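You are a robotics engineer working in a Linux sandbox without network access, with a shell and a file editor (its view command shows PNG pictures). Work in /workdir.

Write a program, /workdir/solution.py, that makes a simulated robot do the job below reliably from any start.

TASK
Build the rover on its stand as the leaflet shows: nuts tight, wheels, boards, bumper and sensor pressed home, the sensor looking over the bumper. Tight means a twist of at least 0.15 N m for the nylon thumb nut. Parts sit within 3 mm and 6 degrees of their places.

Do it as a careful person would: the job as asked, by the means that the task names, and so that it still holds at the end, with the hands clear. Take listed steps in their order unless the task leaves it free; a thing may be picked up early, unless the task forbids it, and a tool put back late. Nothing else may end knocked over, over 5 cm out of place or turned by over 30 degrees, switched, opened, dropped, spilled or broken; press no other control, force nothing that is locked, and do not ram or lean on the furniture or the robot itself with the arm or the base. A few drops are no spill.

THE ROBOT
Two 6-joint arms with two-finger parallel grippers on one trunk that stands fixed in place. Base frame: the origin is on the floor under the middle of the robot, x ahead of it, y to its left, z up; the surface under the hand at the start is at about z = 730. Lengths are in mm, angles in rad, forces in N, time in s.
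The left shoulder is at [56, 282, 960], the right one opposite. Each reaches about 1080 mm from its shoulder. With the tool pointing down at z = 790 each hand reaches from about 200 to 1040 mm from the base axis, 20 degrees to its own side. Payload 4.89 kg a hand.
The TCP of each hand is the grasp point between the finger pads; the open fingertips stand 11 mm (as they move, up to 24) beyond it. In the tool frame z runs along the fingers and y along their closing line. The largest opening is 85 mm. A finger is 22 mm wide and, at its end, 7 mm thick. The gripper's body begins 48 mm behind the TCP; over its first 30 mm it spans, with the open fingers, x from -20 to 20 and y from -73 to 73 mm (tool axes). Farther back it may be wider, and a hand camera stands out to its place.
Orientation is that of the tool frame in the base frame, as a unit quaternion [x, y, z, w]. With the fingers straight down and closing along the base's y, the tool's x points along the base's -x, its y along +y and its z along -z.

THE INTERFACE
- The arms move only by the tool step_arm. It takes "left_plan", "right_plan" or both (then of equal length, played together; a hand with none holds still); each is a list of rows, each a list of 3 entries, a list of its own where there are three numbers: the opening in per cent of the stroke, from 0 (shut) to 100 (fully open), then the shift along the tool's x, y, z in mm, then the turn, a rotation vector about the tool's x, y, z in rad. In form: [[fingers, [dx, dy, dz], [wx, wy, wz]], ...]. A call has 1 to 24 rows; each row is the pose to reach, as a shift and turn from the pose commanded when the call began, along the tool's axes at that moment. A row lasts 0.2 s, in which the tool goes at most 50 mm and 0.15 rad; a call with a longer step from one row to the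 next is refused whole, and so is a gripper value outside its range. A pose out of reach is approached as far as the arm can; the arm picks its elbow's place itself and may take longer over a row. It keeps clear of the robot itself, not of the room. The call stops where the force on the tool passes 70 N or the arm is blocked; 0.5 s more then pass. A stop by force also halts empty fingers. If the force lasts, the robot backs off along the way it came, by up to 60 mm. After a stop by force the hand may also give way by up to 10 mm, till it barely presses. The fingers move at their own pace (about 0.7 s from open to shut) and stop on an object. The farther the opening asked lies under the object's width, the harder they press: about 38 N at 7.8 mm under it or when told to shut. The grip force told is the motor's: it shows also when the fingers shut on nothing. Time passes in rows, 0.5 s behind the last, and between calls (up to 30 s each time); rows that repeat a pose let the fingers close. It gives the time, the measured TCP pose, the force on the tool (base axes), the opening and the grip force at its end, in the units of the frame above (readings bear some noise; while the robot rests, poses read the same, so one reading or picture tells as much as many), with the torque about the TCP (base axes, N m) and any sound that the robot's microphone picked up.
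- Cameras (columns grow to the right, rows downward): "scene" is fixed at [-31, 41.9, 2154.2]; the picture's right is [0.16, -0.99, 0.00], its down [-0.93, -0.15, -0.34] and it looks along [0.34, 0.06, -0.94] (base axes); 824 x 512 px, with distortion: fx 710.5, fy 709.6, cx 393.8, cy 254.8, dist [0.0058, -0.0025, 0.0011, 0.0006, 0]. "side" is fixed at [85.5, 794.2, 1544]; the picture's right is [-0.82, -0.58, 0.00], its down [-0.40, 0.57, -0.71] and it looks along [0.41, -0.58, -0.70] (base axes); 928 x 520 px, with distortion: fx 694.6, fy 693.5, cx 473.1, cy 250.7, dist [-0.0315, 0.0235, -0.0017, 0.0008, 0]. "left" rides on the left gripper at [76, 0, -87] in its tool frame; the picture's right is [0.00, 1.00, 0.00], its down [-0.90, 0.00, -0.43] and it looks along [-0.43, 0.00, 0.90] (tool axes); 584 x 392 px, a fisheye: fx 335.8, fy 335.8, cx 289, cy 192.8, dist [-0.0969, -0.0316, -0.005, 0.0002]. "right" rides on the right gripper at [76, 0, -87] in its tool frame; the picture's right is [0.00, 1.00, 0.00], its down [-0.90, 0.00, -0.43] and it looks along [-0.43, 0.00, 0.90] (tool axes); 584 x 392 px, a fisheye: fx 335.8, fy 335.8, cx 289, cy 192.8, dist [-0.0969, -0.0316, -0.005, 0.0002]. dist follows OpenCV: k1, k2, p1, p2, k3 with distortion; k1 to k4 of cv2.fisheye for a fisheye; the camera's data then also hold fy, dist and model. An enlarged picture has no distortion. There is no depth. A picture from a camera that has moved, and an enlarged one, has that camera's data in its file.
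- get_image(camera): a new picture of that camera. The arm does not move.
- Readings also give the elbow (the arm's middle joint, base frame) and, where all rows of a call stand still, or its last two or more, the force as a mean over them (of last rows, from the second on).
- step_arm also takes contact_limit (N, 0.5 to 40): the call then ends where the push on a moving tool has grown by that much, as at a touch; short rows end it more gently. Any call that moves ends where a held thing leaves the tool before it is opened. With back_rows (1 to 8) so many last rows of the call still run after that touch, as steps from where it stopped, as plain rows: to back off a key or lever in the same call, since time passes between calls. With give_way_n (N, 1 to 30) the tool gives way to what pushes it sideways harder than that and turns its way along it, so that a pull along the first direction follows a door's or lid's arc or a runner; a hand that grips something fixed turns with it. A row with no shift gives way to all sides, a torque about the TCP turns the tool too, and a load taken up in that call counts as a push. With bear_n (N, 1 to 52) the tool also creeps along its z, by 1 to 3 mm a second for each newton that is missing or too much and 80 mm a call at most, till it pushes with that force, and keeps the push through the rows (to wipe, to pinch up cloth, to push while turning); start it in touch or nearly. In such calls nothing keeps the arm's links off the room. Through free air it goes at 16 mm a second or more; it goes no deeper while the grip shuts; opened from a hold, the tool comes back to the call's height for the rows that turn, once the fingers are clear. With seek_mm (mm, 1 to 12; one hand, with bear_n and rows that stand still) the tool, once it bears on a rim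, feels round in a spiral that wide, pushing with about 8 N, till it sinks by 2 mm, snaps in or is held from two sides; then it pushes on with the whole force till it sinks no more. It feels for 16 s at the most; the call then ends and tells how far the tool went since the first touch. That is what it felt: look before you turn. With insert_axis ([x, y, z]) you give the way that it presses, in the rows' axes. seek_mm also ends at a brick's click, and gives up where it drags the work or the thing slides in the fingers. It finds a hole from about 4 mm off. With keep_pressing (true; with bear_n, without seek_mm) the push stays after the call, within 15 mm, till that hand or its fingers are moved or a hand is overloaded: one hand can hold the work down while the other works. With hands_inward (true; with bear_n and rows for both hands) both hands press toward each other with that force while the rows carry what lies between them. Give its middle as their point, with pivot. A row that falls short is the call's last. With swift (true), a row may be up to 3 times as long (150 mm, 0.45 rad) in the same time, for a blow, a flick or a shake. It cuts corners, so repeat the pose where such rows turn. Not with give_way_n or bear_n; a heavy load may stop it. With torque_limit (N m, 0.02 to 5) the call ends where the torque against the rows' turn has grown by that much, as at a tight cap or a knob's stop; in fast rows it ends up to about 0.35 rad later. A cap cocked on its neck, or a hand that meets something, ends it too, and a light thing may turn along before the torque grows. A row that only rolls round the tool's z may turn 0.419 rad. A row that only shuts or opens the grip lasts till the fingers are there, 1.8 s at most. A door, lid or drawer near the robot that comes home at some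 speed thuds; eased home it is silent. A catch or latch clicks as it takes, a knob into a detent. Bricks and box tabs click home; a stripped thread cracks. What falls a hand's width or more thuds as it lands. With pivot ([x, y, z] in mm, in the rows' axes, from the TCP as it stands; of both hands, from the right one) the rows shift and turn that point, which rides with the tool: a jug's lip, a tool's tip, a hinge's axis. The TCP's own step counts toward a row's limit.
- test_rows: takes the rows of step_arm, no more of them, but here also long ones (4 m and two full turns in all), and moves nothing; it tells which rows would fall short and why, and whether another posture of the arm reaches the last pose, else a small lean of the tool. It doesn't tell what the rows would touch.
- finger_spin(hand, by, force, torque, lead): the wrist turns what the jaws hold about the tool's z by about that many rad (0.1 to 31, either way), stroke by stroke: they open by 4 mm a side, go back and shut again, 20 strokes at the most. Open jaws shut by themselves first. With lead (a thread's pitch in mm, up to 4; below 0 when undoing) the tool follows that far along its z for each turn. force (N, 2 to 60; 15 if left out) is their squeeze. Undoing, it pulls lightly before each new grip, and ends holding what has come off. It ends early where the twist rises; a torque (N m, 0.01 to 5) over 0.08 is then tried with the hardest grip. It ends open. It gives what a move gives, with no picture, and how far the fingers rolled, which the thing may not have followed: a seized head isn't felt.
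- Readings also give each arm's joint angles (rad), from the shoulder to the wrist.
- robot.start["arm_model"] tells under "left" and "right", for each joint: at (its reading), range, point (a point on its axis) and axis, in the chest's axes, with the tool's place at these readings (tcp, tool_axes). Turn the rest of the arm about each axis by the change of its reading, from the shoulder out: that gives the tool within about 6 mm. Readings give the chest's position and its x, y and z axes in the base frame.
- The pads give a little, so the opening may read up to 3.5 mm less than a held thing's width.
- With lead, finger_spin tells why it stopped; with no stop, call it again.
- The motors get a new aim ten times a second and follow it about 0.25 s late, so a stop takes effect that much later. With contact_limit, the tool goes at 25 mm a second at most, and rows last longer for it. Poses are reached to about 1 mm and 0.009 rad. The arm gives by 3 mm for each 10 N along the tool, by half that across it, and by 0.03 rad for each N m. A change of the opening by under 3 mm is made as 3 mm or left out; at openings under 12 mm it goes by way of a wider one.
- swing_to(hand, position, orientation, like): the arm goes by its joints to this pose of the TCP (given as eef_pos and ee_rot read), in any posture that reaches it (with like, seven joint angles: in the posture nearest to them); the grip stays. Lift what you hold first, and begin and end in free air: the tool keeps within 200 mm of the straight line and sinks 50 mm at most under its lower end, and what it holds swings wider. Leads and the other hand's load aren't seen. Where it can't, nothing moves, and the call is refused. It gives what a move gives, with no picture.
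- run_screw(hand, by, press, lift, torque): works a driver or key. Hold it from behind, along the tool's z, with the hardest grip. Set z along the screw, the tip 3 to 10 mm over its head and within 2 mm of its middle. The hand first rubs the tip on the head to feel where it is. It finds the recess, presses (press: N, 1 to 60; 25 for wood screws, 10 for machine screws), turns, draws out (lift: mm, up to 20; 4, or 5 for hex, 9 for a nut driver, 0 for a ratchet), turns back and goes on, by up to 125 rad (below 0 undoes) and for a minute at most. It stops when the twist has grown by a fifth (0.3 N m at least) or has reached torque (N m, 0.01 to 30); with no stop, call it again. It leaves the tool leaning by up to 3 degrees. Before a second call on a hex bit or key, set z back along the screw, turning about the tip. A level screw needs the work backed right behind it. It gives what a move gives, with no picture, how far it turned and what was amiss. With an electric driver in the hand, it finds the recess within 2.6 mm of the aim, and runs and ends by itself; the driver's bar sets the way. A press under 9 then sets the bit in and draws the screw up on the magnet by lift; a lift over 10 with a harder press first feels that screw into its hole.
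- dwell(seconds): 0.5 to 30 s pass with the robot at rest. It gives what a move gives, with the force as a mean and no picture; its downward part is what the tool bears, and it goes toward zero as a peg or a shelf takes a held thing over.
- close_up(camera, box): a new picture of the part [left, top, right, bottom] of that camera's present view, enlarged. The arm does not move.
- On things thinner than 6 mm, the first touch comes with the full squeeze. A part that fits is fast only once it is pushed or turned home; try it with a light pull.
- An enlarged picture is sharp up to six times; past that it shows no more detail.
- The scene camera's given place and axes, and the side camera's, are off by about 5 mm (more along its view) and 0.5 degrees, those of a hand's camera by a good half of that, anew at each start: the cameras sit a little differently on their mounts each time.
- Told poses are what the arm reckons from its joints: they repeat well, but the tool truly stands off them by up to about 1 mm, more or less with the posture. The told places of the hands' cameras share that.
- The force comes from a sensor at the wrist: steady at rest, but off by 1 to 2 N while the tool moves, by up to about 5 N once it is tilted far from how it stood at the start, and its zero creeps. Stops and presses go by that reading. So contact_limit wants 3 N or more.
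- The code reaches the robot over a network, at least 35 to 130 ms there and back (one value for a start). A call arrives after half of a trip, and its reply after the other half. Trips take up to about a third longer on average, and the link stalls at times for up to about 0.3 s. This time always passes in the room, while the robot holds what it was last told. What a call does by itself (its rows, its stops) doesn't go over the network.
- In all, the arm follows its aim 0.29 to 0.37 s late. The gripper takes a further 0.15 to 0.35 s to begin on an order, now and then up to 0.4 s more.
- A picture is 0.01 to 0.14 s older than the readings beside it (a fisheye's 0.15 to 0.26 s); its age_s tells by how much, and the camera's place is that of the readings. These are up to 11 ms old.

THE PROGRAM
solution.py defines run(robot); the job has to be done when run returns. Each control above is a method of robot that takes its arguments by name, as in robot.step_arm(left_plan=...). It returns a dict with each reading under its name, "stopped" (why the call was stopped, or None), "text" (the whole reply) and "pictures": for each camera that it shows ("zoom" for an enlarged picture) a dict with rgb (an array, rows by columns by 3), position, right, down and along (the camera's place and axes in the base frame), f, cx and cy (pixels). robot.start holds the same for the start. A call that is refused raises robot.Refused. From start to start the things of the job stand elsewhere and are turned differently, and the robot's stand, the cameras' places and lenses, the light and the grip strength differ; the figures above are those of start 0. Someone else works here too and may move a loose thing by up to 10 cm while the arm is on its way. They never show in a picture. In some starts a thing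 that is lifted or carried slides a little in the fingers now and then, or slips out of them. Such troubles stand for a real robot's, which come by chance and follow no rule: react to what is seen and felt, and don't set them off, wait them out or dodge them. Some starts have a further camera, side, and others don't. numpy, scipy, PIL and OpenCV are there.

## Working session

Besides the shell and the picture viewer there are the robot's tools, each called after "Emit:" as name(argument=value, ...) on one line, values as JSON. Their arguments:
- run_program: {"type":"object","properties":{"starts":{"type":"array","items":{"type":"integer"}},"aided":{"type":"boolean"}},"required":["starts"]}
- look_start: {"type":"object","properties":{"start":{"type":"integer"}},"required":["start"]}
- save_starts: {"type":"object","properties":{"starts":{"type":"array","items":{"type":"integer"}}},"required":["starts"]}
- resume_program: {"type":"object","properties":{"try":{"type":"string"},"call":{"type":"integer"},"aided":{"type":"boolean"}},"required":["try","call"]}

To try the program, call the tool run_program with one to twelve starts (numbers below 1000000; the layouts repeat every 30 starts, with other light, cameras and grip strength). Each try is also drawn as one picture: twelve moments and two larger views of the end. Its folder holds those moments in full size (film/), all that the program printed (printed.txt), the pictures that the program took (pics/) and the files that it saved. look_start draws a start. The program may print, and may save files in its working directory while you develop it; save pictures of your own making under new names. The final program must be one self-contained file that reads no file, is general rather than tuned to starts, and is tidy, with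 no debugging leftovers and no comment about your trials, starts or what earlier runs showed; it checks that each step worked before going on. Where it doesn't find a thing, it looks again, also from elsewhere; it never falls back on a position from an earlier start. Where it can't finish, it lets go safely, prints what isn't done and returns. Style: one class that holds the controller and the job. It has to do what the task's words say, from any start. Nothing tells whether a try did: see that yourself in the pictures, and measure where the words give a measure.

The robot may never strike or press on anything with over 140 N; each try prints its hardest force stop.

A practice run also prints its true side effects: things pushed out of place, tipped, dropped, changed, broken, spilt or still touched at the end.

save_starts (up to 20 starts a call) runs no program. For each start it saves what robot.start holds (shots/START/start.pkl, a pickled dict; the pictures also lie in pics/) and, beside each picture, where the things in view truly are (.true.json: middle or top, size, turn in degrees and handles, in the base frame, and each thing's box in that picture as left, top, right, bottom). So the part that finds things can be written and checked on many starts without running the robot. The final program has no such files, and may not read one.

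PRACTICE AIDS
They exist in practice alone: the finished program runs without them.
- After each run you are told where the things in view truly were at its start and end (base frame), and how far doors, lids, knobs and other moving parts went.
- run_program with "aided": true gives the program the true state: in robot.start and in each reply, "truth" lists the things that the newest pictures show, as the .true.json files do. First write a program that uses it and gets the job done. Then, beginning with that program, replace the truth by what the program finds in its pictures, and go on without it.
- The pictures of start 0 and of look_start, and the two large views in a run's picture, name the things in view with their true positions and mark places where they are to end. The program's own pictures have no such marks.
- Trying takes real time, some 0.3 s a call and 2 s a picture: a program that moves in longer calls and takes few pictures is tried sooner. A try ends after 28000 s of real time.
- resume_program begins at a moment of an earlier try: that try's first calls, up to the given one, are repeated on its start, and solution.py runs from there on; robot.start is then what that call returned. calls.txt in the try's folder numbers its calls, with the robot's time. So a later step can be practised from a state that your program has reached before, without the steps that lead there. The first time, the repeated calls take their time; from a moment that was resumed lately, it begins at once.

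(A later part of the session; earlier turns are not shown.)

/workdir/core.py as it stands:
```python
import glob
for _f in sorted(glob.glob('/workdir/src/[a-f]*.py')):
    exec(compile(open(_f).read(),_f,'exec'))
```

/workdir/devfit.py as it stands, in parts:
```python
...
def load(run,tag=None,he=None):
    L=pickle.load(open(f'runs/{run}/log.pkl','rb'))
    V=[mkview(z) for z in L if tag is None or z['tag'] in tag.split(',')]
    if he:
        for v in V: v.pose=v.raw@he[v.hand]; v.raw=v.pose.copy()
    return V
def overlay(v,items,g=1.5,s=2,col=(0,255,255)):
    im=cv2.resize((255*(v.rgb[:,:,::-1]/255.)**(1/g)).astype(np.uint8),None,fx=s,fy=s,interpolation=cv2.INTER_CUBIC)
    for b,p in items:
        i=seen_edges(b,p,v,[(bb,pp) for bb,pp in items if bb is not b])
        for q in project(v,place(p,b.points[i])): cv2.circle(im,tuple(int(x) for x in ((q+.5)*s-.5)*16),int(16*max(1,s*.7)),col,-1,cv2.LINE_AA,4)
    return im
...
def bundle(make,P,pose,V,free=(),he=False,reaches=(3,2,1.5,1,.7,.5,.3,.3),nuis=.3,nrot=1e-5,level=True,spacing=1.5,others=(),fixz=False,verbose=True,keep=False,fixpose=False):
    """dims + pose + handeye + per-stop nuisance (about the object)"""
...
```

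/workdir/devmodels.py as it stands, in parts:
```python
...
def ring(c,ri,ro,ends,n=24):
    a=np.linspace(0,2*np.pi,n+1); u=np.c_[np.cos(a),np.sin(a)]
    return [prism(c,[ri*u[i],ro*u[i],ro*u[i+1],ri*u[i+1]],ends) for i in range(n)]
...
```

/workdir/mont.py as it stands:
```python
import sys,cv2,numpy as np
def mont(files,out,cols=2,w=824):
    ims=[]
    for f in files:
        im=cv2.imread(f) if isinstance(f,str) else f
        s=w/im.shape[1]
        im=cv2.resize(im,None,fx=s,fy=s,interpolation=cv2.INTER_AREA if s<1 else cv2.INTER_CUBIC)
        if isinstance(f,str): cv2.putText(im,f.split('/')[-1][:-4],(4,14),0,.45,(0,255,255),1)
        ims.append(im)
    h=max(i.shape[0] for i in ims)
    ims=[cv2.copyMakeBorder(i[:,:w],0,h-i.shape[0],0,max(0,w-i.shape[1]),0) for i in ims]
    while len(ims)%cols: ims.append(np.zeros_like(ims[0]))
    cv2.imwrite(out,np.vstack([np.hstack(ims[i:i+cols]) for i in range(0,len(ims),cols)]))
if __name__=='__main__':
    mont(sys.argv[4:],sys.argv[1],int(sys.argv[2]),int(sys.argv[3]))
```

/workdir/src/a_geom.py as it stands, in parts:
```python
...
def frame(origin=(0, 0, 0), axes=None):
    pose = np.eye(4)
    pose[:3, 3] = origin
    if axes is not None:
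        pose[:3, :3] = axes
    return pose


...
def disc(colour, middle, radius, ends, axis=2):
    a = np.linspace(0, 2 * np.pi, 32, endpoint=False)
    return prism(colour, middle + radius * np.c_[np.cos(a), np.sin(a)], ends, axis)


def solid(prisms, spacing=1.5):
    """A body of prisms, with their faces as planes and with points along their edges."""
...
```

Emit:
run_program(starts=[0,1,2,3,4,5,6,7,8,9,10,11])

```text
start 0: the program ran to its end; ended at 42 s after 37 calls; force stops 0; side effects: none; picture: runs/009_start0/film.png
truly, at the start (base frame, mm): battery pack middle [489.0, -57.0, 751.0], turned -86.0 degrees; gear motor middle [435.0, 454.0, 757.0], turned -87.0 degrees; gear motor middle [634.0, 395.0, 757.0], turned 94.0 degrees; gear motor middle [512.0, 404.0, 757.0], turned 136.0 degrees; gear motor middle [650.0, 520.0, 741.0], turned -171.0 degrees; top deck middle [608.0, 290.0, 749.0], turned -92.0 degrees; head servo middle [621.0, 197.0, 758.0], turned 40.0 degrees; rover wheel middle [449.0, -120.0, 751.0], turned 2.0 degrees; rover wheel middle [473.0, -232.0, 751.0], turned -90.0 degrees; rover wheel middle [565.0, -140.0, 751.0], turned -90.0 degrees; rover wheel middle [552.0, -214.0, 751.0], turned -84.0 degrees; nylon thumb nut middle [732.0, 428.0, 737.0], turned 147.0 degrees; nylon thumb nut middle [384.0, 81.0, 739.0], turned 109.0 degrees; drive controller middle [682.0, -236.0, 748.0], turned -20.0 degrees; motor driver board middle [685.0, -31.0, 752.0], turned 26.0 degrees; remote receiver middle [702.0, -137.0, 750.0], turned -1.0 degrees
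truly, at the end (base frame, mm): battery pack middle [489.0, -57.0, 751.0], turned -86.0 degrees; gear motor middle [435.0, 454.0, 757.0], turned -87.0 degrees; gear motor middle [634.0, 395.0, 757.0], turned 94.0 degrees; gear motor middle [512.0, 404.0, 757.0], turned 136.0 degrees; gear motor middle [650.0, 520.0, 741.0], turned -171.0 degrees; top deck middle [608.0, 290.0, 749.0], turned -92.0 degrees; head servo middle [621.0, 197.0, 758.0], turned 40.0 degrees; rover wheel middle [449.0, -120.0, 751.0], turned 2.0 degrees; rover wheel middle [473.0, -232.0, 751.0], turned -90.0 degrees; rover wheel middle [565.0, -140.0, 751.0], turned -90.0 degrees; rover wheel middle [552.0, -214.0, 751.0], turned -84.0 degrees; nylon thumb nut middle [732.0, 428.0, 737.0], turned 147.0 degrees; nylon thumb nut middle [384.0, 81.0, 739.0], turned 109.0 degrees; drive controller middle [682.0, -236.0, 748.0], turned -20.0 degrees; motor driver board middle [685.0, -31.0, 752.0], turned 26.0 degrees; remote receiver middle [702.0, -137.0, 750.0], turned -1.0 degrees
mat [555.  90.] [802. 324.] 89.7
[0.2  0.23 0.3  0.11 0.08 0.04 0.19 0.26 0.25 0.04 0.08 0.03] 41.7 47

start 1: the program ran to its end; ended at 42 s after 37 calls; force stops 0; side effects: none; picture: runs/009_start1/film.png
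truly, at the start (base frame, mm): battery pack middle [609.0, -205.0, 751.0], turned -106.0 degrees; gear motor middle [508.0, 305.0, 757.0], turned 60.0 degrees; gear motor middle [637.0, 326.0, 757.0], turned 153.0 degrees; gear motor middle [510.0, 175.0, 757.0], turned 73.0 degrees; gear motor middle [429.0, 292.0, 754.0], turned 171.0 degrees; top deck middle [659.0, 140.0, 749.0], turned -92.0 degrees; head servo middle [519.0, 95.0, 758.0], turned 53.0 degrees; rover wheel middle [730.0, -223.0, 751.0], turned -5.0 degrees; rover wheel middle [523.0, -382.0, 751.0], turned -90.0 degrees; rover wheel middle [482.0, -207.0, 751.0], turned 81.0 degrees; rover wheel middle [632.0, -366.0, 751.0], turned 106.0 degrees; nylon thumb nut middle [455.0, 168.0, 748.0], turned -124.0 degrees; nylon thumb nut middle [628.0, 46.0, 748.0], turned -175.0 degrees; drive controller middle [803.0, -388.0, 737.0], turned -169.0 degrees; motor driver board middle [710.0, -404.0, 752.0], turned -98.0 degrees; remote receiver middle [603.0, -294.0, 750.0], turned 25.0 degrees
truly, at the end (base frame, mm): battery pack middle [609.0, -205.0, 751.0], turned -106.0 degrees; gear motor middle [508.0, 305.0, 757.0], turned 60.0 degrees; gear motor middle [637.0, 326.0, 757.0], turned 153.0 degrees; gear motor middle [510.0, 175.0, 757.0], turned 73.0 degrees; gear motor middle [429.0, 292.0, 754.0], turned 171.0 degrees; top deck middle [659.0, 140.0, 749.0], turned -92.0 degrees; head servo middle [519.0, 95.0, 758.0], turned 53.0 degrees; rover wheel middle [730.0, -223.0, 751.0], turned -5.0 degrees; rover wheel middle [523.0, -382.0, 751.0], turned -90.0 degrees; rover wheel middle [482.0, -207.0, 751.0], turned 81.0 degrees; rover wheel middle [632.0, -366.0, 751.0], turned 106.0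 degrees; nylon thumb nut middle [455.0, 168.0, 748.0], turned -124.0 degrees; nylon thumb nut middle [628.0, 46.0, 748.0], turned -175.0 degrees; drive controller middle [803.0, -388.0, 737.0], turned -169.0 degrees; motor driver board middle [710.0, -404.0, 752.0], turned -98.0 degrees; remote receiver middle [603.0, -294.0, 750.0], turned 25.0 degrees
mat [605. -64.] [798. 318.] 89.8
[0.24 0.28 0.34 0.09 0.08 0.09 0.2  0.24 0.23 0.05 0.08 0.09] 42.3 49

start 2: the program ran to its end; ended at 43 s after 37 calls; force stops 0; side effects: none; picture: runs/009_start2/film.png
truly, at the start (base frame, mm): battery pack middle [572.0, -204.0, 751.0], turned 26.0 degrees; gear motor middle [635.0, 366.0, 752.0], turned -121.0 degrees; gear motor middle [509.0, 238.0, 757.0], turned 110.0 degrees; gear motor middle [447.0, 293.0, 757.0], turned -95.0 degrees; gear motor middle [595.0, 275.0, 757.0], turned 0.0 degrees; top deck middle [658.0, 140.0, 749.0], turned -92.0 degrees; head servo middle [422.0, -54.0, 736.0], turned 116.0 degrees; rover wheel middle [471.0, -310.0, 751.0], turned 139.0 degrees; rover wheel middle [521.0, -404.0, 751.0], turned 162.0 degrees; rover wheel middle [660.0, -270.0, 751.0], turned 43.0 degrees; rover wheel middle [615.0, -382.0, 751.0], turned -90.0 degrees; nylon thumb nut middle [572.0, 369.0, 737.0], turned 124.0 degrees; nylon thumb nut middle [476.0, 63.0, 748.0], turned 131.0 degrees; drive controller middle [706.0, -385.0, 748.0], turned -90.0 degrees; motor driver board middle [644.0, -184.0, 752.0], turned -113.0 degrees; remote receiver middle [759.0, -353.0, 750.0], turned 34.0 degrees
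truly, at the end (base frame, mm): battery pack middle [572.0, -204.0, 751.0], turned 26.0 degrees; gear motor middle [635.0, 366.0, 752.0], turned -121.0 degrees; gear motor middle [509.0, 238.0, 757.0], turned 110.0 degrees; gear motor middle [447.0, 293.0, 757.0], turned -95.0 degrees; gear motor middle [595.0, 275.0, 757.0], turned 0.0 degrees; top deck middle [658.0, 140.0, 749.0], turned -92.0 degrees; head servo middle [422.0, -54.0, 736.0], turned 116.0 degrees; rover wheel middle [471.0, -310.0, 751.0], turned 139.0 degrees; rover wheel middle [521.0, -404.0, 751.0], turned 162.0 degrees; rover wheel middle [660.0, -270.0, 751.0], turned 43.0 degrees; rover wheel middle [615.0, -382.0, 751.0], turned -90.0 degrees; nylon thumb nut middle [572.0, 369.0, 737.0], turned 124.0 degrees; nylon thumb nut middle [476.0, 63.0, 748.0], turned 131.0 degrees; drive controller middle [706.0, -385.0, 748.0], turned -90.0 degrees; motor driver board middle [644.0, -184.0, 752.0], turned -113.0 degrees; remote receiver middle [759.0, -353.0, 750.0], turned 34.0 degrees
mat [611. -64.] [328. 810.] 0.2
[0.27 0.21 0.29 0.11 0.12 0.04 0.18 0.22 0.24 0.08 0.12 0.05] 42.6 48

start 3: the program ran to its end; ended at 43 s after 37 calls; force stops 0; side effects: none; picture: runs/009_start3/film.png
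truly, at the start (base frame, mm): battery pack middle [528.0, -155.0, 751.0], turned -86.0 degrees; gear motor middle [515.0, 399.0, 754.0], turned 46.0 degrees; gear motor middle [582.0, 293.0, 757.0], turned -92.0 degrees; gear motor middle [469.0, 235.0, 757.0], turned 122.0 degrees; gear motor middle [640.0, 399.0, 754.0], turned -132.0 degrees; top deck middle [658.0, 190.0, 749.0], turned -92.0 degrees; head servo middle [701.0, 90.0, 758.0], turned 105.0 degrees; rover wheel middle [511.0, -227.0, 751.0], turned 145.0 degrees; rover wheel middle [524.0, -332.0, 751.0], turned -90.0 degrees; rover wheel middle [615.0, -240.0, 751.0], turned -90.0 degrees; rover wheel middle [616.0, -332.0, 751.0], turned -90.0 degrees; nylon thumb nut middle [578.0, 394.0, 739.0], turned 32.0 degrees; nylon thumb nut middle [448.0, 66.0, 748.0], turned 153.0 degrees; drive controller middle [695.0, -275.0, 748.0], turned -116.0 degrees; motor driver board middle [646.0, -163.0, 752.0], turned -122.0 degrees; remote receiver middle [734.0, -175.0, 750.0], turned 26.0 degrees
truly, at the end (base frame, mm): battery pack middle [528.0, -155.0, 751.0], turned -86.0 degrees; gear motor middle [515.0, 399.0, 754.0], turned 46.0 degrees; gear motor middle [582.0, 293.0, 757.0], turned -92.0 degrees; gear motor middle [469.0, 235.0, 757.0], turned 122.0 degrees; gear motor middle [640.0, 399.0, 754.0], turned -132.0 degrees; top deck middle [658.0, 190.0, 749.0], turned -92.0 degrees; head servo middle [701.0, 90.0, 758.0], turned 105.0 degrees; rover wheel middle [511.0, -227.0, 751.0], turned 145.0 degrees; rover wheel middle [524.0, -332.0, 751.0], turned -90.0 degrees; rover wheel middle [615.0, -240.0, 751.0], turned -90.0 degrees; rover wheel middle [616.0, -332.0, 751.0], turned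 -90.0 degrees; nylon thumb nut middle [578.0, 394.0, 739.0], turned 32.0 degrees; nylon thumb nut middle [448.0, 66.0, 748.0], turned 153.0 degrees; drive controller middle [695.0, -275.0, 748.0], turned -116.0 degrees; motor driver board middle [646.0, -163.0, 752.0], turned -122.0 degrees; remote receiver middle [734.0, -175.0, 750.0], turned 26.0 degrees
mat [604. -10.] [320. 817.] 0.0
[0.25 0.25 0.25 0.06 0.06 0.12 0.21 0.29 0.24 0.04 0.05 0.1 ] 42.6 46

start 4: the program ran to its end; ended at 43 s after 37 calls; force stops 0; side effects: none; picture: runs/009_start4/film.png
truly, at the start (base frame, mm): battery pack middle [523.0, -49.0, 751.0], turned 94.0 degrees; gear motor middle [486.0, 324.0, 756.0], turned 180.0 degrees; gear motor middle [812.0, 386.0, 757.0], turned 53.0 degrees; gear motor middle [536.0, 422.0, 757.0], turned -124.0 degrees; gear motor middle [664.0, 450.0, 754.0], turned -42.0 degrees; top deck middle [708.0, 240.0, 749.0], turned -92.0 degrees; head servo middle [537.0, 157.0, 758.0], turned -5.0 degrees; rover wheel middle [528.0, -146.0, 751.0], turned -10.0 degrees; rover wheel middle [567.0, -243.0, 751.0], turned -150.0 degrees; rover wheel middle [653.0, -149.0, 751.0], turned -37.0 degrees; rover wheel middle [665.0, -282.0, 751.0], turned -90.0 degrees; nylon thumb nut middle [495.0, 260.0, 748.0], turned -5.0 degrees; nylon thumb nut middle [677.0, 126.0, 748.0], turned 1.0 degrees; drive controller middle [742.0, -232.0, 748.0], turned -162.0 degrees; motor driver board middle [844.0, -279.0, 742.0], turned 169.0 degrees; remote receiver middle [736.0, -133.0, 750.0], turned 130.0 degrees
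truly, at the end (base frame, mm): battery pack middle [523.0, -49.0, 751.0], turned 94.0 degrees; gear motor middle [486.0, 324.0, 756.0], turned 180.0 degrees; gear motor middle [812.0, 386.0, 757.0], turned 53.0 degrees; gear motor middle [536.0, 422.0, 757.0], turned -124.0 degrees; gear motor middle [664.0, 450.0, 754.0], turned -42.0 degrees; top deck middle [708.0, 240.0, 749.0], turned -92.0 degrees; head servo middle [537.0, 157.0, 758.0], turned -5.0 degrees; rover wheel middle [528.0, -146.0, 751.0], turned -10.0 degrees; rover wheel middle [567.0, -243.0, 751.0], turned -150.0 degrees; rover wheel middle [653.0, -149.0, 751.0], turned -37.0 degrees; rover wheel middle [665.0, -282.0, 751.0], turned -90.0 degrees; nylon thumb nut middle [495.0, 260.0, 748.0], turned -5.0 degrees; nylon thumb nut middle [677.0, 126.0, 748.0], turned 1.0 degrees; drive controller middle [742.0, -232.0, 748.0], turned -162.0 degrees; motor driver board middle [844.0, -279.0, 742.0], turned 169.0 degrees; remote receiver middle [736.0, -133.0, 750.0], turned 130.0 degrees
mat [650.  41.] [810. 331.] 89.9
[0.35 0.29 0.24 0.12 0.04 0.08 0.33 0.3  0.24 0.1  0.03 0.08] 43.1 47

start 5: the program ran to its end; ended at 43 s after 37 calls; force stops 0; side effects: none; picture: runs/009_start5/film.png
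truly, at the start (base frame, mm): battery pack middle [600.0, -88.0, 751.0], turned 54.0 degrees; gear motor middle [577.0, 467.0, 746.0], turned -171.0 degrees; gear motor middle [806.0, 421.0, 757.0], turned -124.0 degrees; gear motor middle [703.0, 375.0, 757.0], turned -173.0 degrees; gear motor middle [479.0, 400.0, 753.0], turned 109.0 degrees; top deck middle [709.0, 240.0, 749.0], turned -92.0 degrees; head servo middle [645.0, 151.0, 758.0], turned -97.0 degrees; rover wheel middle [574.0, -190.0, 751.0], turned -90.0 degrees; rover wheel middle [544.0, -280.0, 751.0], turned -169.0 degrees; rover wheel middle [692.0, -136.0, 751.0], turned 92.0 degrees; rover wheel middle [666.0, -282.0, 751.0], turned -90.0 degrees; nylon thumb nut middle [475.0, 326.0, 737.0], turned 166.0 degrees; nylon thumb nut middle [518.0, 231.0, 748.0], turned -81.0 degrees; drive controller middle [742.0, -302.0, 748.0], turned -163.0 degrees; motor driver board middle [788.0, -219.0, 752.0], turned -44.0 degrees; remote receiver middle [782.0, -162.0, 750.0], turned 48.0 degrees
truly, at the end (base frame, mm): battery pack middle [600.0, -88.0, 751.0], turned 54.0 degrees; gear motor middle [577.0, 467.0, 746.0], turned -171.0 degrees; gear motor middle [806.0, 421.0, 757.0], turned -124.0 degrees; gear motor middle [703.0, 375.0, 757.0], turned -173.0 degrees; gear motor middle [479.0, 400.0, 753.0], turned 109.0 degrees; top deck middle [709.0, 240.0, 749.0], turned -92.0 degrees; head servo middle [645.0, 151.0, 758.0], turned -97.0 degrees; rover wheel middle [574.0, -190.0, 751.0], turned -90.0 degrees; rover wheel middle [544.0, -280.0, 751.0], turned -169.0 degrees; rover wheel middle [692.0, -136.0, 751.0], turned 92.0 degrees; rover wheel middle [666.0, -282.0, 751.0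], turned -90.0 degrees; nylon thumb nut middle [475.0, 326.0, 737.0], turned 166.0 degrees; nylon thumb nut middle [518.0, 231.0, 748.0], turned -81.0 degrees; drive controller middle [742.0, -302.0, 748.0], turned -163.0 degrees; motor driver board middle [788.0, -219.0, 752.0], turned -44.0 degrees; remote receiver middle [782.0, -162.0, 750.0], turned 48.0 degrees
mat [659.  38.] [319. 798.] 0.1
[0.22 0.4  0.29 0.08 0.1  0.11 0.16 0.24 0.22 0.03 0.06 0.1 ] 42.5 45

start 6: the program ran to its end; ended at 43 s after 37 calls; force stops 0; side effects: none; picture: runs/009_start6/film.png
truly, at the start (base frame, mm): battery pack middle [505.0, -102.0, 751.0], turned 127.0 degrees; gear motor middle [455.0, 435.0, 757.0], turned 106.0 degrees; gear motor middle [447.0, 236.0, 757.0], turned -139.0 degrees; gear motor middle [725.0, 322.0, 757.0], turned -1.0 degrees; gear motor middle [535.0, 403.0, 757.0], turned -146.0 degrees; top deck middle [658.0, 240.0, 749.0], turned -92.0 degrees; head servo middle [444.0, -17.0, 758.0], turned -4.0 degrees; rover wheel middle [475.0, -199.0, 751.0], turned -35.0 degrees; rover wheel middle [524.0, -282.0, 751.0], turned -90.0 degrees; rover wheel middle [633.0, -172.0, 751.0], turned -179.0 degrees; rover wheel middle [655.0, -293.0, 751.0], turned -124.0 degrees; nylon thumb nut middle [755.0, 454.0, 737.0], turned -105.0 degrees; nylon thumb nut middle [551.0, 147.0, 748.0], turned 77.0 degrees; drive controller middle [804.0, -267.0, 737.0], turned -70.0 degrees; motor driver board middle [737.0, -131.0, 752.0], turned 113.0 degrees; remote receiver middle [643.0, -228.0, 750.0], turned -85.0 degrees
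truly, at the end (base frame, mm): battery pack middle [505.0, -102.0, 751.0], turned 127.0 degrees; gear motor middle [455.0, 435.0, 757.0], turned 106.0 degrees; gear motor middle [447.0, 236.0, 757.0], turned -139.0 degrees; gear motor middle [725.0, 322.0, 757.0], turned -1.0 degrees; gear motor middle [535.0, 403.0, 757.0], turned -146.0 degrees; top deck middle [658.0, 240.0, 749.0], turned -92.0 degrees; head servo middle [444.0, -17.0, 758.0], turned -4.0 degrees; rover wheel middle [475.0, -199.0, 751.0], turned -35.0 degrees; rover wheel middle [524.0, -282.0, 751.0], turned -90.0 degrees; rover wheel middle [633.0, -172.0, 751.0], turned -179.0 degrees; rover wheel middle [655.0, -293.0, 751.0], turned -124.0 degrees; nylon thumb nut middle [755.0, 454.0, 737.0], turned -105.0 degrees; nylon thumb nut middle [551.0, 147.0, 748.0], turned 77.0 degrees; drive controller middle [804.0, -267.0, 737.0], turned -70.0 degrees; motor driver board middle [737.0, -131.0, 752.0], turned 113.0 degrees; remote receiver middle [643.0, -228.0, 750.0], turned -85.0 degrees
mat [599.  35.] [324. 796.] 0.3
[0.38 0.3  0.35 0.09 0.15 0.1  0.31 0.31 0.27 0.02 0.14 0.1 ] 43.0 48

start 7: the program ran to its end; ended at 44 s after 37 calls; force stops 0; side effects: none; picture: runs/009_start7/film.png
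truly, at the start (base frame, mm): battery pack middle [489.0, -50.0, 751.0], turned 119.0 degrees; gear motor middle [691.0, 437.0, 757.0], turned 30.0 degrees; gear motor middle [508.0, 394.0, 757.0], turned -92.0 degrees; gear motor middle [416.0, 443.0, 757.0], turned 105.0 degrees; gear motor middle [586.0, 498.0, 755.0], turned 80.0 degrees; top deck middle [609.0, 290.0, 749.0], turned -92.0 degrees; head servo middle [396.0, 202.0, 758.0], turned 63.0 degrees; rover wheel middle [752.0, -175.0, 740.0], turned 151.0 degrees; rover wheel middle [487.0, -214.0, 751.0], turned -37.0 degrees; rover wheel middle [566.0, -140.0, 751.0], turned -90.0 degrees; rover wheel middle [566.0, -232.0, 751.0], turned -90.0 degrees; nylon thumb nut middle [384.0, 371.0, 739.0], turned 29.0 degrees; nylon thumb nut middle [381.0, 62.0, 741.0], turned 103.0 degrees; drive controller middle [656.0, -235.0, 748.0], turned -90.0 degrees; motor driver board middle [569.0, -30.0, 752.0], turned 156.0 degrees; remote receiver middle [656.0, -22.0, 750.0], turned 85.0 degrees
truly, at the end (base frame, mm): battery pack middle [489.0, -50.0, 751.0], turned 119.0 degrees; gear motor middle [691.0, 437.0, 757.0], turned 30.0 degrees; gear motor middle [508.0, 394.0, 757.0], turned -92.0 degrees; gear motor middle [416.0, 443.0, 757.0], turned 105.0 degrees; gear motor middle [586.0, 498.0, 755.0], turned 80.0 degrees; top deck middle [609.0, 290.0, 749.0], turned -92.0 degrees; head servo middle [396.0, 202.0, 758.0], turned 63.0 degrees; rover wheel middle [752.0, -175.0, 740.0], turned 151.0 degrees; rover wheel middle [487.0, -214.0, 751.0], turned -37.0 degrees; rover wheel middle [566.0, -140.0, 751.0], turned -90.0 degrees; rover wheel middle [566.0, -232.0, 751.0], turned -90.0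 degrees; nylon thumb nut middle [384.0, 371.0, 739.0], turned 29.0 degrees; nylon thumb nut middle [381.0, 62.0, 741.0], turned 103.0 degrees; drive controller middle [656.0, -235.0, 748.0], turned -90.0 degrees; motor driver board middle [569.0, -30.0, 752.0], turned 156.0 degrees; remote receiver middle [656.0, -22.0, 750.0], turned 85.0 degrees
mat [557.  87.] [321. 798.] 0.0
[0.25 0.24 0.29 0.15 0.05 0.07 0.21 0.15 0.26 0.14 0.01 0.08] 43.5 45

start 8: the program ran to its end; ended at 41 s after 37 calls; force stops 0; side effects: none; picture: runs/009_start8/film.png
truly, at the start (base frame, mm): battery pack middle [500.0, -123.0, 751.0], turned 96.0 degrees; gear motor middle [730.0, 347.0, 754.0], turned -112.0 degrees; gear motor middle [402.0, 225.0, 757.0], turned -104.0 degrees; gear motor middle [399.0, 330.0, 757.0], turned -70.0 degrees; gear motor middle [519.0, 420.0, 746.0], turned 108.0 degrees; top deck middle [608.0, 190.0, 749.0], turned -92.0 degrees; head servo middle [529.0, 97.0, 758.0], turned 90.0 degrees; rover wheel middle [451.0, -207.0, 751.0], turned -6.0 degrees; rover wheel middle [473.0, -352.0, 751.0], turned 22.0 degrees; rover wheel middle [667.0, -270.0, 751.0], turned 120.0 degrees; rover wheel middle [581.0, -311.0, 751.0], turned 163.0 degrees; nylon thumb nut middle [511.0, 352.0, 748.0], turned 35.0 degrees; nylon thumb nut middle [382.0, 5.0, 741.0], turned -41.0 degrees; drive controller middle [753.0, -314.0, 737.0], turned 44.0 degrees; motor driver board middle [592.0, -166.0, 752.0], turned -111.0 degrees; remote receiver middle [521.0, -198.0, 750.0], turned -159.0 degrees
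truly, at the end (base frame, mm): battery pack middle [500.0, -123.0, 751.0], turned 96.0 degrees; gear motor middle [730.0, 347.0, 754.0], turned -112.0 degrees; gear motor middle [402.0, 225.0, 757.0], turned -104.0 degrees; gear motor middle [399.0, 330.0, 757.0], turned -70.0 degrees; gear motor middle [519.0, 420.0, 746.0], turned 108.0 degrees; top deck middle [608.0, 190.0, 749.0], turned -92.0 degrees; head servo middle [529.0, 97.0, 758.0], turned 90.0 degrees; rover wheel middle [451.0, -207.0, 751.0], turned -6.0 degrees; rover wheel middle [473.0, -352.0, 751.0], turned 22.0 degrees; rover wheel middle [667.0, -270.0, 751.0], turned 120.0 degrees; rover wheel middle [581.0, -311.0, 751.0], turned 163.0 degrees; nylon thumb nut middle [511.0, 352.0, 748.0], turned 35.0 degrees; nylon thumb nut middle [382.0, 5.0, 741.0], turned -41.0 degrees; drive controller middle [753.0, -314.0, 737.0], turned 44.0 degrees; motor driver board middle [592.0, -166.0, 752.0], turned -111.0 degrees; remote receiver middle [521.0, -198.0, 750.0], turned -159.0 degrees
mat [562. -11.] [328. 807.] 0.3
[0.4  0.33 0.25 0.11 0.07 0.14 0.32 0.34 0.24 0.07 0.06 0.14] 41.5 47

start 9: the program ran to its end; ended at 41 s after 37 calls; force stops 0; side effects: none; picture: runs/009_start9/film.png
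truly, at the start (base frame, mm): battery pack middle [443.0, -107.0, 751.0], turned -80.0 degrees; gear motor middle [677.0, 426.0, 756.0], turned -3.0 degrees; gear motor middle [588.0, 415.0, 757.0], turned 53.0 degrees; gear motor middle [358.0, 358.0, 757.0], turned 53.0 degrees; gear motor middle [489.0, 465.0, 741.0], turned -14.0 degrees; top deck middle [551.0, 255.0, 749.0], turned 90.0 degrees; head servo middle [344.0, 34.0, 758.0], turned -137.0 degrees; rover wheel middle [376.0, -186.0, 751.0], turned 110.0 degrees; rover wheel middle [435.0, -287.0, 751.0], turned 141.0 degrees; rover wheel middle [538.0, -84.0, 751.0], turned -79.0 degrees; rover wheel middle [664.0, -303.0, 751.0], turned 89.0 degrees; nylon thumb nut middle [698.0, 316.0, 737.0], turned 10.0 degrees; nylon thumb nut middle [395.0, 204.0, 748.0], turned -25.0 degrees; drive controller middle [570.0, -302.0, 748.0], turned 80.0 degrees; motor driver board middle [628.0, -155.0, 752.0], turned -5.0 degrees; remote receiver middle [628.0, -74.0, 750.0], turned -67.0 degrees
truly, at the end (base frame, mm): battery pack middle [443.0, -107.0, 751.0], turned -80.0 degrees; gear motor middle [677.0, 426.0, 756.0], turned -3.0 degrees; gear motor middle [588.0, 415.0, 757.0], turned 53.0 degrees; gear motor middle [358.0, 358.0, 757.0], turned 53.0 degrees; gear motor middle [489.0, 465.0, 741.0], turned -14.0 degrees; top deck middle [551.0, 255.0, 749.0], turned 90.0 degrees; head servo middle [344.0, 34.0, 758.0], turned -137.0 degrees; rover wheel middle [376.0, -186.0, 751.0], turned 110.0 degrees; rover wheel middle [435.0, -287.0, 751.0], turned 141.0 degrees; rover wheel middle [538.0, -84.0, 751.0], turned -79.0 degrees; rover wheel middle [664.0, -303.0, 751.0], turned 89.0 degrees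; nylon thumb nut middle [698.0, 316.0, 737.0], turned 10.0 degrees; nylon thumb nut middle [395.0, 204.0, 748.0], turned -25.0 degrees; drive controller middle [570.0, -302.0, 748.0], turned 80.0 degrees; motor driver board middle [628.0, -155.0, 752.0], turned -5.0 degrees; remote receiver middle [628.0, -74.0, 750.0], turned -67.0 degrees
mat [499.  48.] [833. 354.] 88.1
[0.2  0.2  0.19 0.08 0.09 0.02 0.18 0.22 0.22 0.   0.08 0.02] 40.8 48

start 10: the program ran to its end; ended at 39 s after 37 calls; force stops 0; side effects: none; picture: runs/009_start10/film.png
truly, at the start (base frame, mm): battery pack middle [433.0, -188.0, 751.0], turned 176.0 degrees; gear motor middle [651.0, 262.0, 757.0], turned 41.0 degrees; gear motor middle [481.0, 365.0, 746.0], turned -145.0 degrees; gear motor middle [553.0, 319.0, 757.0], turned -86.0 degrees; gear motor middle [635.0, 357.0, 753.0], turned -59.0 degrees; top deck middle [608.0, 140.0, 749.0], turned -92.0 degrees; head servo middle [362.0, 120.0, 736.0], turned 61.0 degrees; rover wheel middle [473.0, -290.0, 751.0], turned -90.0 degrees; rover wheel middle [435.0, -371.0, 751.0], turned 24.0 degrees; rover wheel middle [565.0, -290.0, 751.0], turned -90.0 degrees; rover wheel middle [565.0, -382.0, 751.0], turned -90.0 degrees; nylon thumb nut middle [402.0, 191.0, 748.0], turned 169.0 degrees; nylon thumb nut middle [400.0, 62.0, 748.0], turned -48.0 degrees; drive controller middle [520.0, -221.0, 748.0], turned -18.0 degrees; motor driver board middle [662.0, -400.0, 752.0], turned -11.0 degrees; remote receiver middle [676.0, -172.0, 750.0], turned 67.0 degrees
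truly, at the end (base frame, mm): battery pack middle [433.0, -188.0, 751.0], turned 176.0 degrees; gear motor middle [651.0, 262.0, 757.0], turned 41.0 degrees; gear motor middle [481.0, 365.0, 746.0], turned -145.0 degrees; gear motor middle [553.0, 319.0, 757.0], turned -86.0 degrees; gear motor middle [635.0, 357.0, 753.0], turned -59.0 degrees; top deck middle [608.0, 140.0, 749.0], turned -92.0 degrees; head servo middle [362.0, 120.0, 736.0], turned 61.0 degrees; rover wheel middle [473.0, -290.0, 751.0], turned -90.0 degrees; rover wheel middle [435.0, -371.0, 751.0], turned 24.0 degrees; rover wheel middle [565.0, -290.0, 751.0], turned -90.0 degrees; rover wheel middle [565.0, -382.0, 751.0], turned -90.0 degrees; nylon thumb nut middle [402.0, 191.0, 748.0], turned 169.0 degrees; nylon thumb nut middle [400.0, 62.0, 748.0], turned -48.0 degrees; drive controller middle [520.0, -221.0, 748.0], turned -18.0 degrees; motor driver board middle [662.0, -400.0, 752.0], turned -11.0 degrees; remote receiver middle [676.0, -172.0, 750.0], turned 67.0 degrees
mat [559. -67.] [323. 807.] 0.2
[0.32 0.25 0.3  0.12 0.09 0.05 0.27 0.25 0.3  0.1  0.03 0.05] 38.6 45

start 11: the program ran to its end; ended at 42 s after 37 calls; force stops 0; side effects: none; picture: runs/009_start11/film.png
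truly, at the start (base frame, mm): battery pack middle [624.0, -171.0, 751.0], turned 0.0 degrees; gear motor middle [471.0, 303.0, 757.0], turned 151.0 degrees; gear motor middle [328.0, 310.0, 754.0], turned 124.0 degrees; gear motor middle [504.0, 419.0, 752.0], turned 95.0 degrees; gear motor middle [422.0, 408.0, 752.0], turned -60.0 degrees; top deck middle [559.0, 190.0, 749.0], turned -92.0 degrees; head servo middle [383.0, 169.0, 758.0], turned 130.0 degrees; rover wheel middle [384.0, -160.0, 751.0], turned 120.0 degrees; rover wheel middle [369.0, -335.0, 751.0], turned -68.0 degrees; rover wheel middle [520.0, -256.0, 751.0], turned -104.0 degrees; rover wheel middle [516.0, -332.0, 751.0], turned -90.0 degrees; nylon thumb nut middle [379.0, 249.0, 748.0], turned -31.0 degrees; nylon thumb nut middle [442.0, 141.0, 748.0], turned 158.0 degrees; drive controller middle [489.0, -166.0, 748.0], turned -82.0 degrees; motor driver board middle [590.0, -274.0, 752.0], turned 3.0 degrees; remote receiver middle [665.0, -278.0, 745.0], turned 102.0 degrees
truly, at the end (base frame, mm): battery pack middle [624.0, -171.0, 751.0], turned 0.0 degrees; gear motor middle [471.0, 303.0, 757.0], turned 151.0 degrees; gear motor middle [328.0, 310.0, 754.0], turned 124.0 degrees; gear motor middle [504.0, 419.0, 752.0], turned 95.0 degrees; gear motor middle [422.0, 408.0, 752.0], turned -60.0 degrees; top deck middle [559.0, 190.0, 749.0], turned -92.0 degrees; head servo middle [383.0, 169.0, 758.0], turned 130.0 degrees; rover wheel middle [384.0, -160.0, 751.0], turned 120.0 degrees; rover wheel middle [369.0, -335.0, 751.0], turned -68.0 degrees; rover wheel middle [520.0, -256.0, 751.0], turned -104.0 degrees; rover wheel middle [516.0, -332.0, 751.0], turned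 -90.0 degrees; nylon thumb nut middle [379.0, 249.0, 748.0], turned -31.0 degrees; nylon thumb nut middle [442.0, 141.0, 748.0], turned 158.0 degrees; drive controller middle [489.0, -166.0, 748.0], turned -82.0 degrees; motor driver board middle [590.0, -274.0, 752.0], turned 3.0 degrees; remote receiver middle [665.0, -278.0, 745.0], turned 102.0 degrees
mat [514.  -4.] [818. 336.] 89.8
[0.17 0.22 0.3  0.09 0.08 0.07 0.19 0.2  0.27 0.02 0.08 0.06] 42.0 47
```

```bash
cd /workdir; python -c "
from devfit import *
V=load('009_start7'); print([v.tag for v in V],[round(v.f) for v in V])
W=load('009_start9')
mont([v.rgb[:,:,::-1].copy() for v in V+W[:3]],'v/a.png',4,440)
"
```

```text
['over', 'tile', 'tile', 'chassis', 'leaf', 'tile', 'tile', 'tile', 'tile', 'chassis', 'leaf', 'tile', 'tile'] [268, 631, 790, 690, 354, 631, 786, 628, 783, 690, 355, 628, 783]
```

View /workdir/v/a.png

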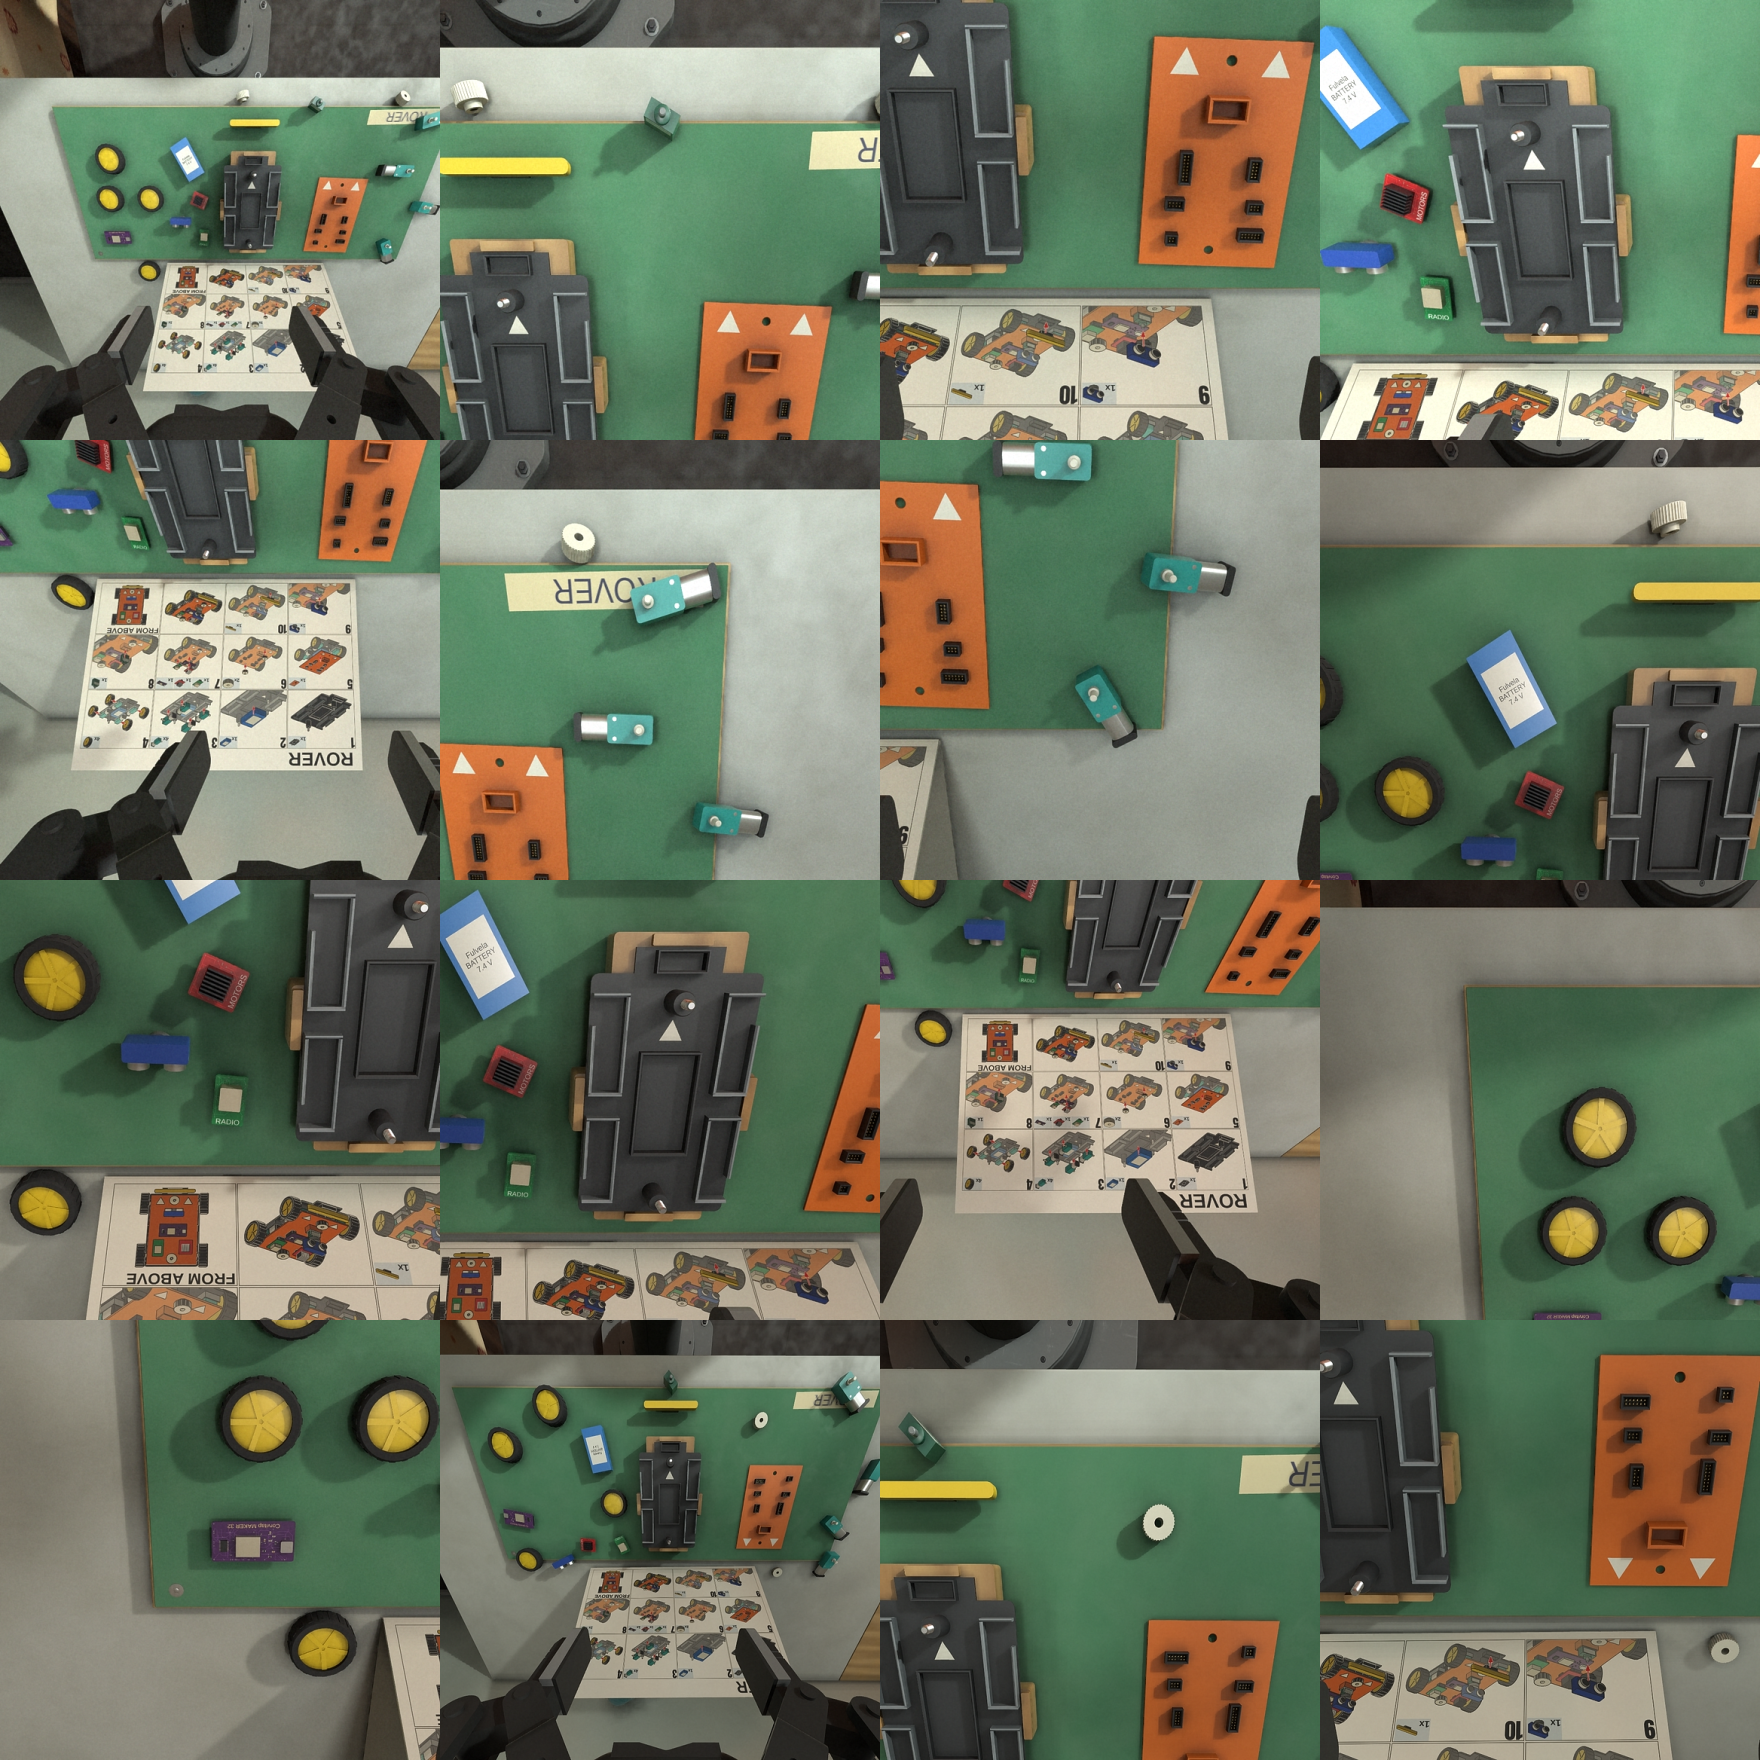

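```bash
cd /workdir && python -c "
from devmodels import *
he=pickle.load(open('he1.pkl','rb')); print(type(he), pickle.load(open('P_chassis.pkl','rb')), pickle.load(open('P_deck.pkl','rb')))
V=load('006_start0','wheel',he)
def wheel(p):
    return ring('black',p.ri,p.rt,(p.z0,p.z1))+ring('black',p.rt-.5,p.ro,(p.y0,p.y1))+[disc('yellow',(0,0),p.ri+.1,(0,p.h))]
W=dict(ri=20.6,rt=26.3,ro=27.5,z0=0,z1=20,y0=2,y1=18,h=17)
P,pose,_=bundle(wheel,W,frame((565,-140,741)),V,free=(),reaches=(3,2,1),nuis=.5)
P,pose,_=bundle(wheel,W,pose,V,free=('ri','rt','ro','z1','y0','y1','h'),reaches=(1,.7,.5,.3,.3,.3),nuis=.5,fixz=True)
b=solid(wheel(Record(**P)))
ims=[overlay(v,[(b,pose)],2.0,s=1) for v in V[:4]]+[overlay(v,[],2.0,s=1) for v in V[:4]]
mont(ims,'v/a.png',4,450)
" 2>&1 | sed 's/np.float64//g' | cut -c1-1500
```

```text
<class 'dict'> {'a': (90.0343759182921), 'b': (59.049770293277454), 't': (2.857824036613786), 'r': (5.430843644959333), 'nx': (106.05779553179046), 'ny': (30.003334450251955), 'bx': (-0.18126522900252853), 'ba': (36.63263009443945), 'bb': (19.56437839610054), 'bt': (2.224078576909677), 'bh': (6.228910375333722), 'bc': (0.9954430515354237), 'bv': (0.6297033128226638), 'px': (97.02469108164905), 'pa': (5.212675808721316), 'pb': (15.198360840841747), 'pt': (1.8659671870332066), 'ph': (8.962859693583107), 'pc': (0.9526333443558228), 'pv': (1.034868950955844), 't0': (45.93077989371807), 't1': (60.33799131936791), 'tw': (8.27382178068308), 'sx': 72, 'sr': (7.850201969768384), 'sh': (23.764973787607506), 'ur': (2.976981261038616), 'uh': (35.530907746465594), 'c0': (10.64331282562378), 'c1': (75.40330731732605), 'c2': (56.9826431317642), 'd0': (35.64181532941577), 'd1': (55.3863838627054), 'ct': (2.493024924299249), 'h': (10.018925996157336), 'ch': (1.0597068166151613),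 'cv': (1.3652733390145957), 'w0': (-99.09451577881282), 'w1': (115.08277531663589), 'wy': (45.09324215024693), 'wz': (31.04951650135068), 'wr': (3.499799397733266), 'ka': (20.12147638137674), 'k0': (59.70272963041289), 'k1': (66.92605157940011), 'kh': (2.954806710360485), 'f0': (106.66802817294851), 'f1': (113.86641059374968), 'fa': (20.038717819473632), 'g0': (-97.87136175649887), 'g1': (-90.63981086834333)} {'t': (2.1917417070866265), 'x1': (-61.494646588378714), 'y1': (30.99735930145066), 'x2': (-32.50454594272098)
pose [ 564.63 -139.95  740.95] [-0.   -0.   -0.01] med 0.195 inl 0.39 nuis [0.52 0.36 0.24 0.   0.   0.  ]
pose [ 564.65 -140.16  740.95] [-0.    0.   -0.29] med 0.089 inl 0.69 nuis [0.3  0.2  0.26 0.   0.   0.  ]
{'ri': 20.97, 'rt': 26.06, 'ro': 27.95, 'z1': 19.7, 'y0': 2.26, 'y1': 17.11, 'h': 16.35}
```

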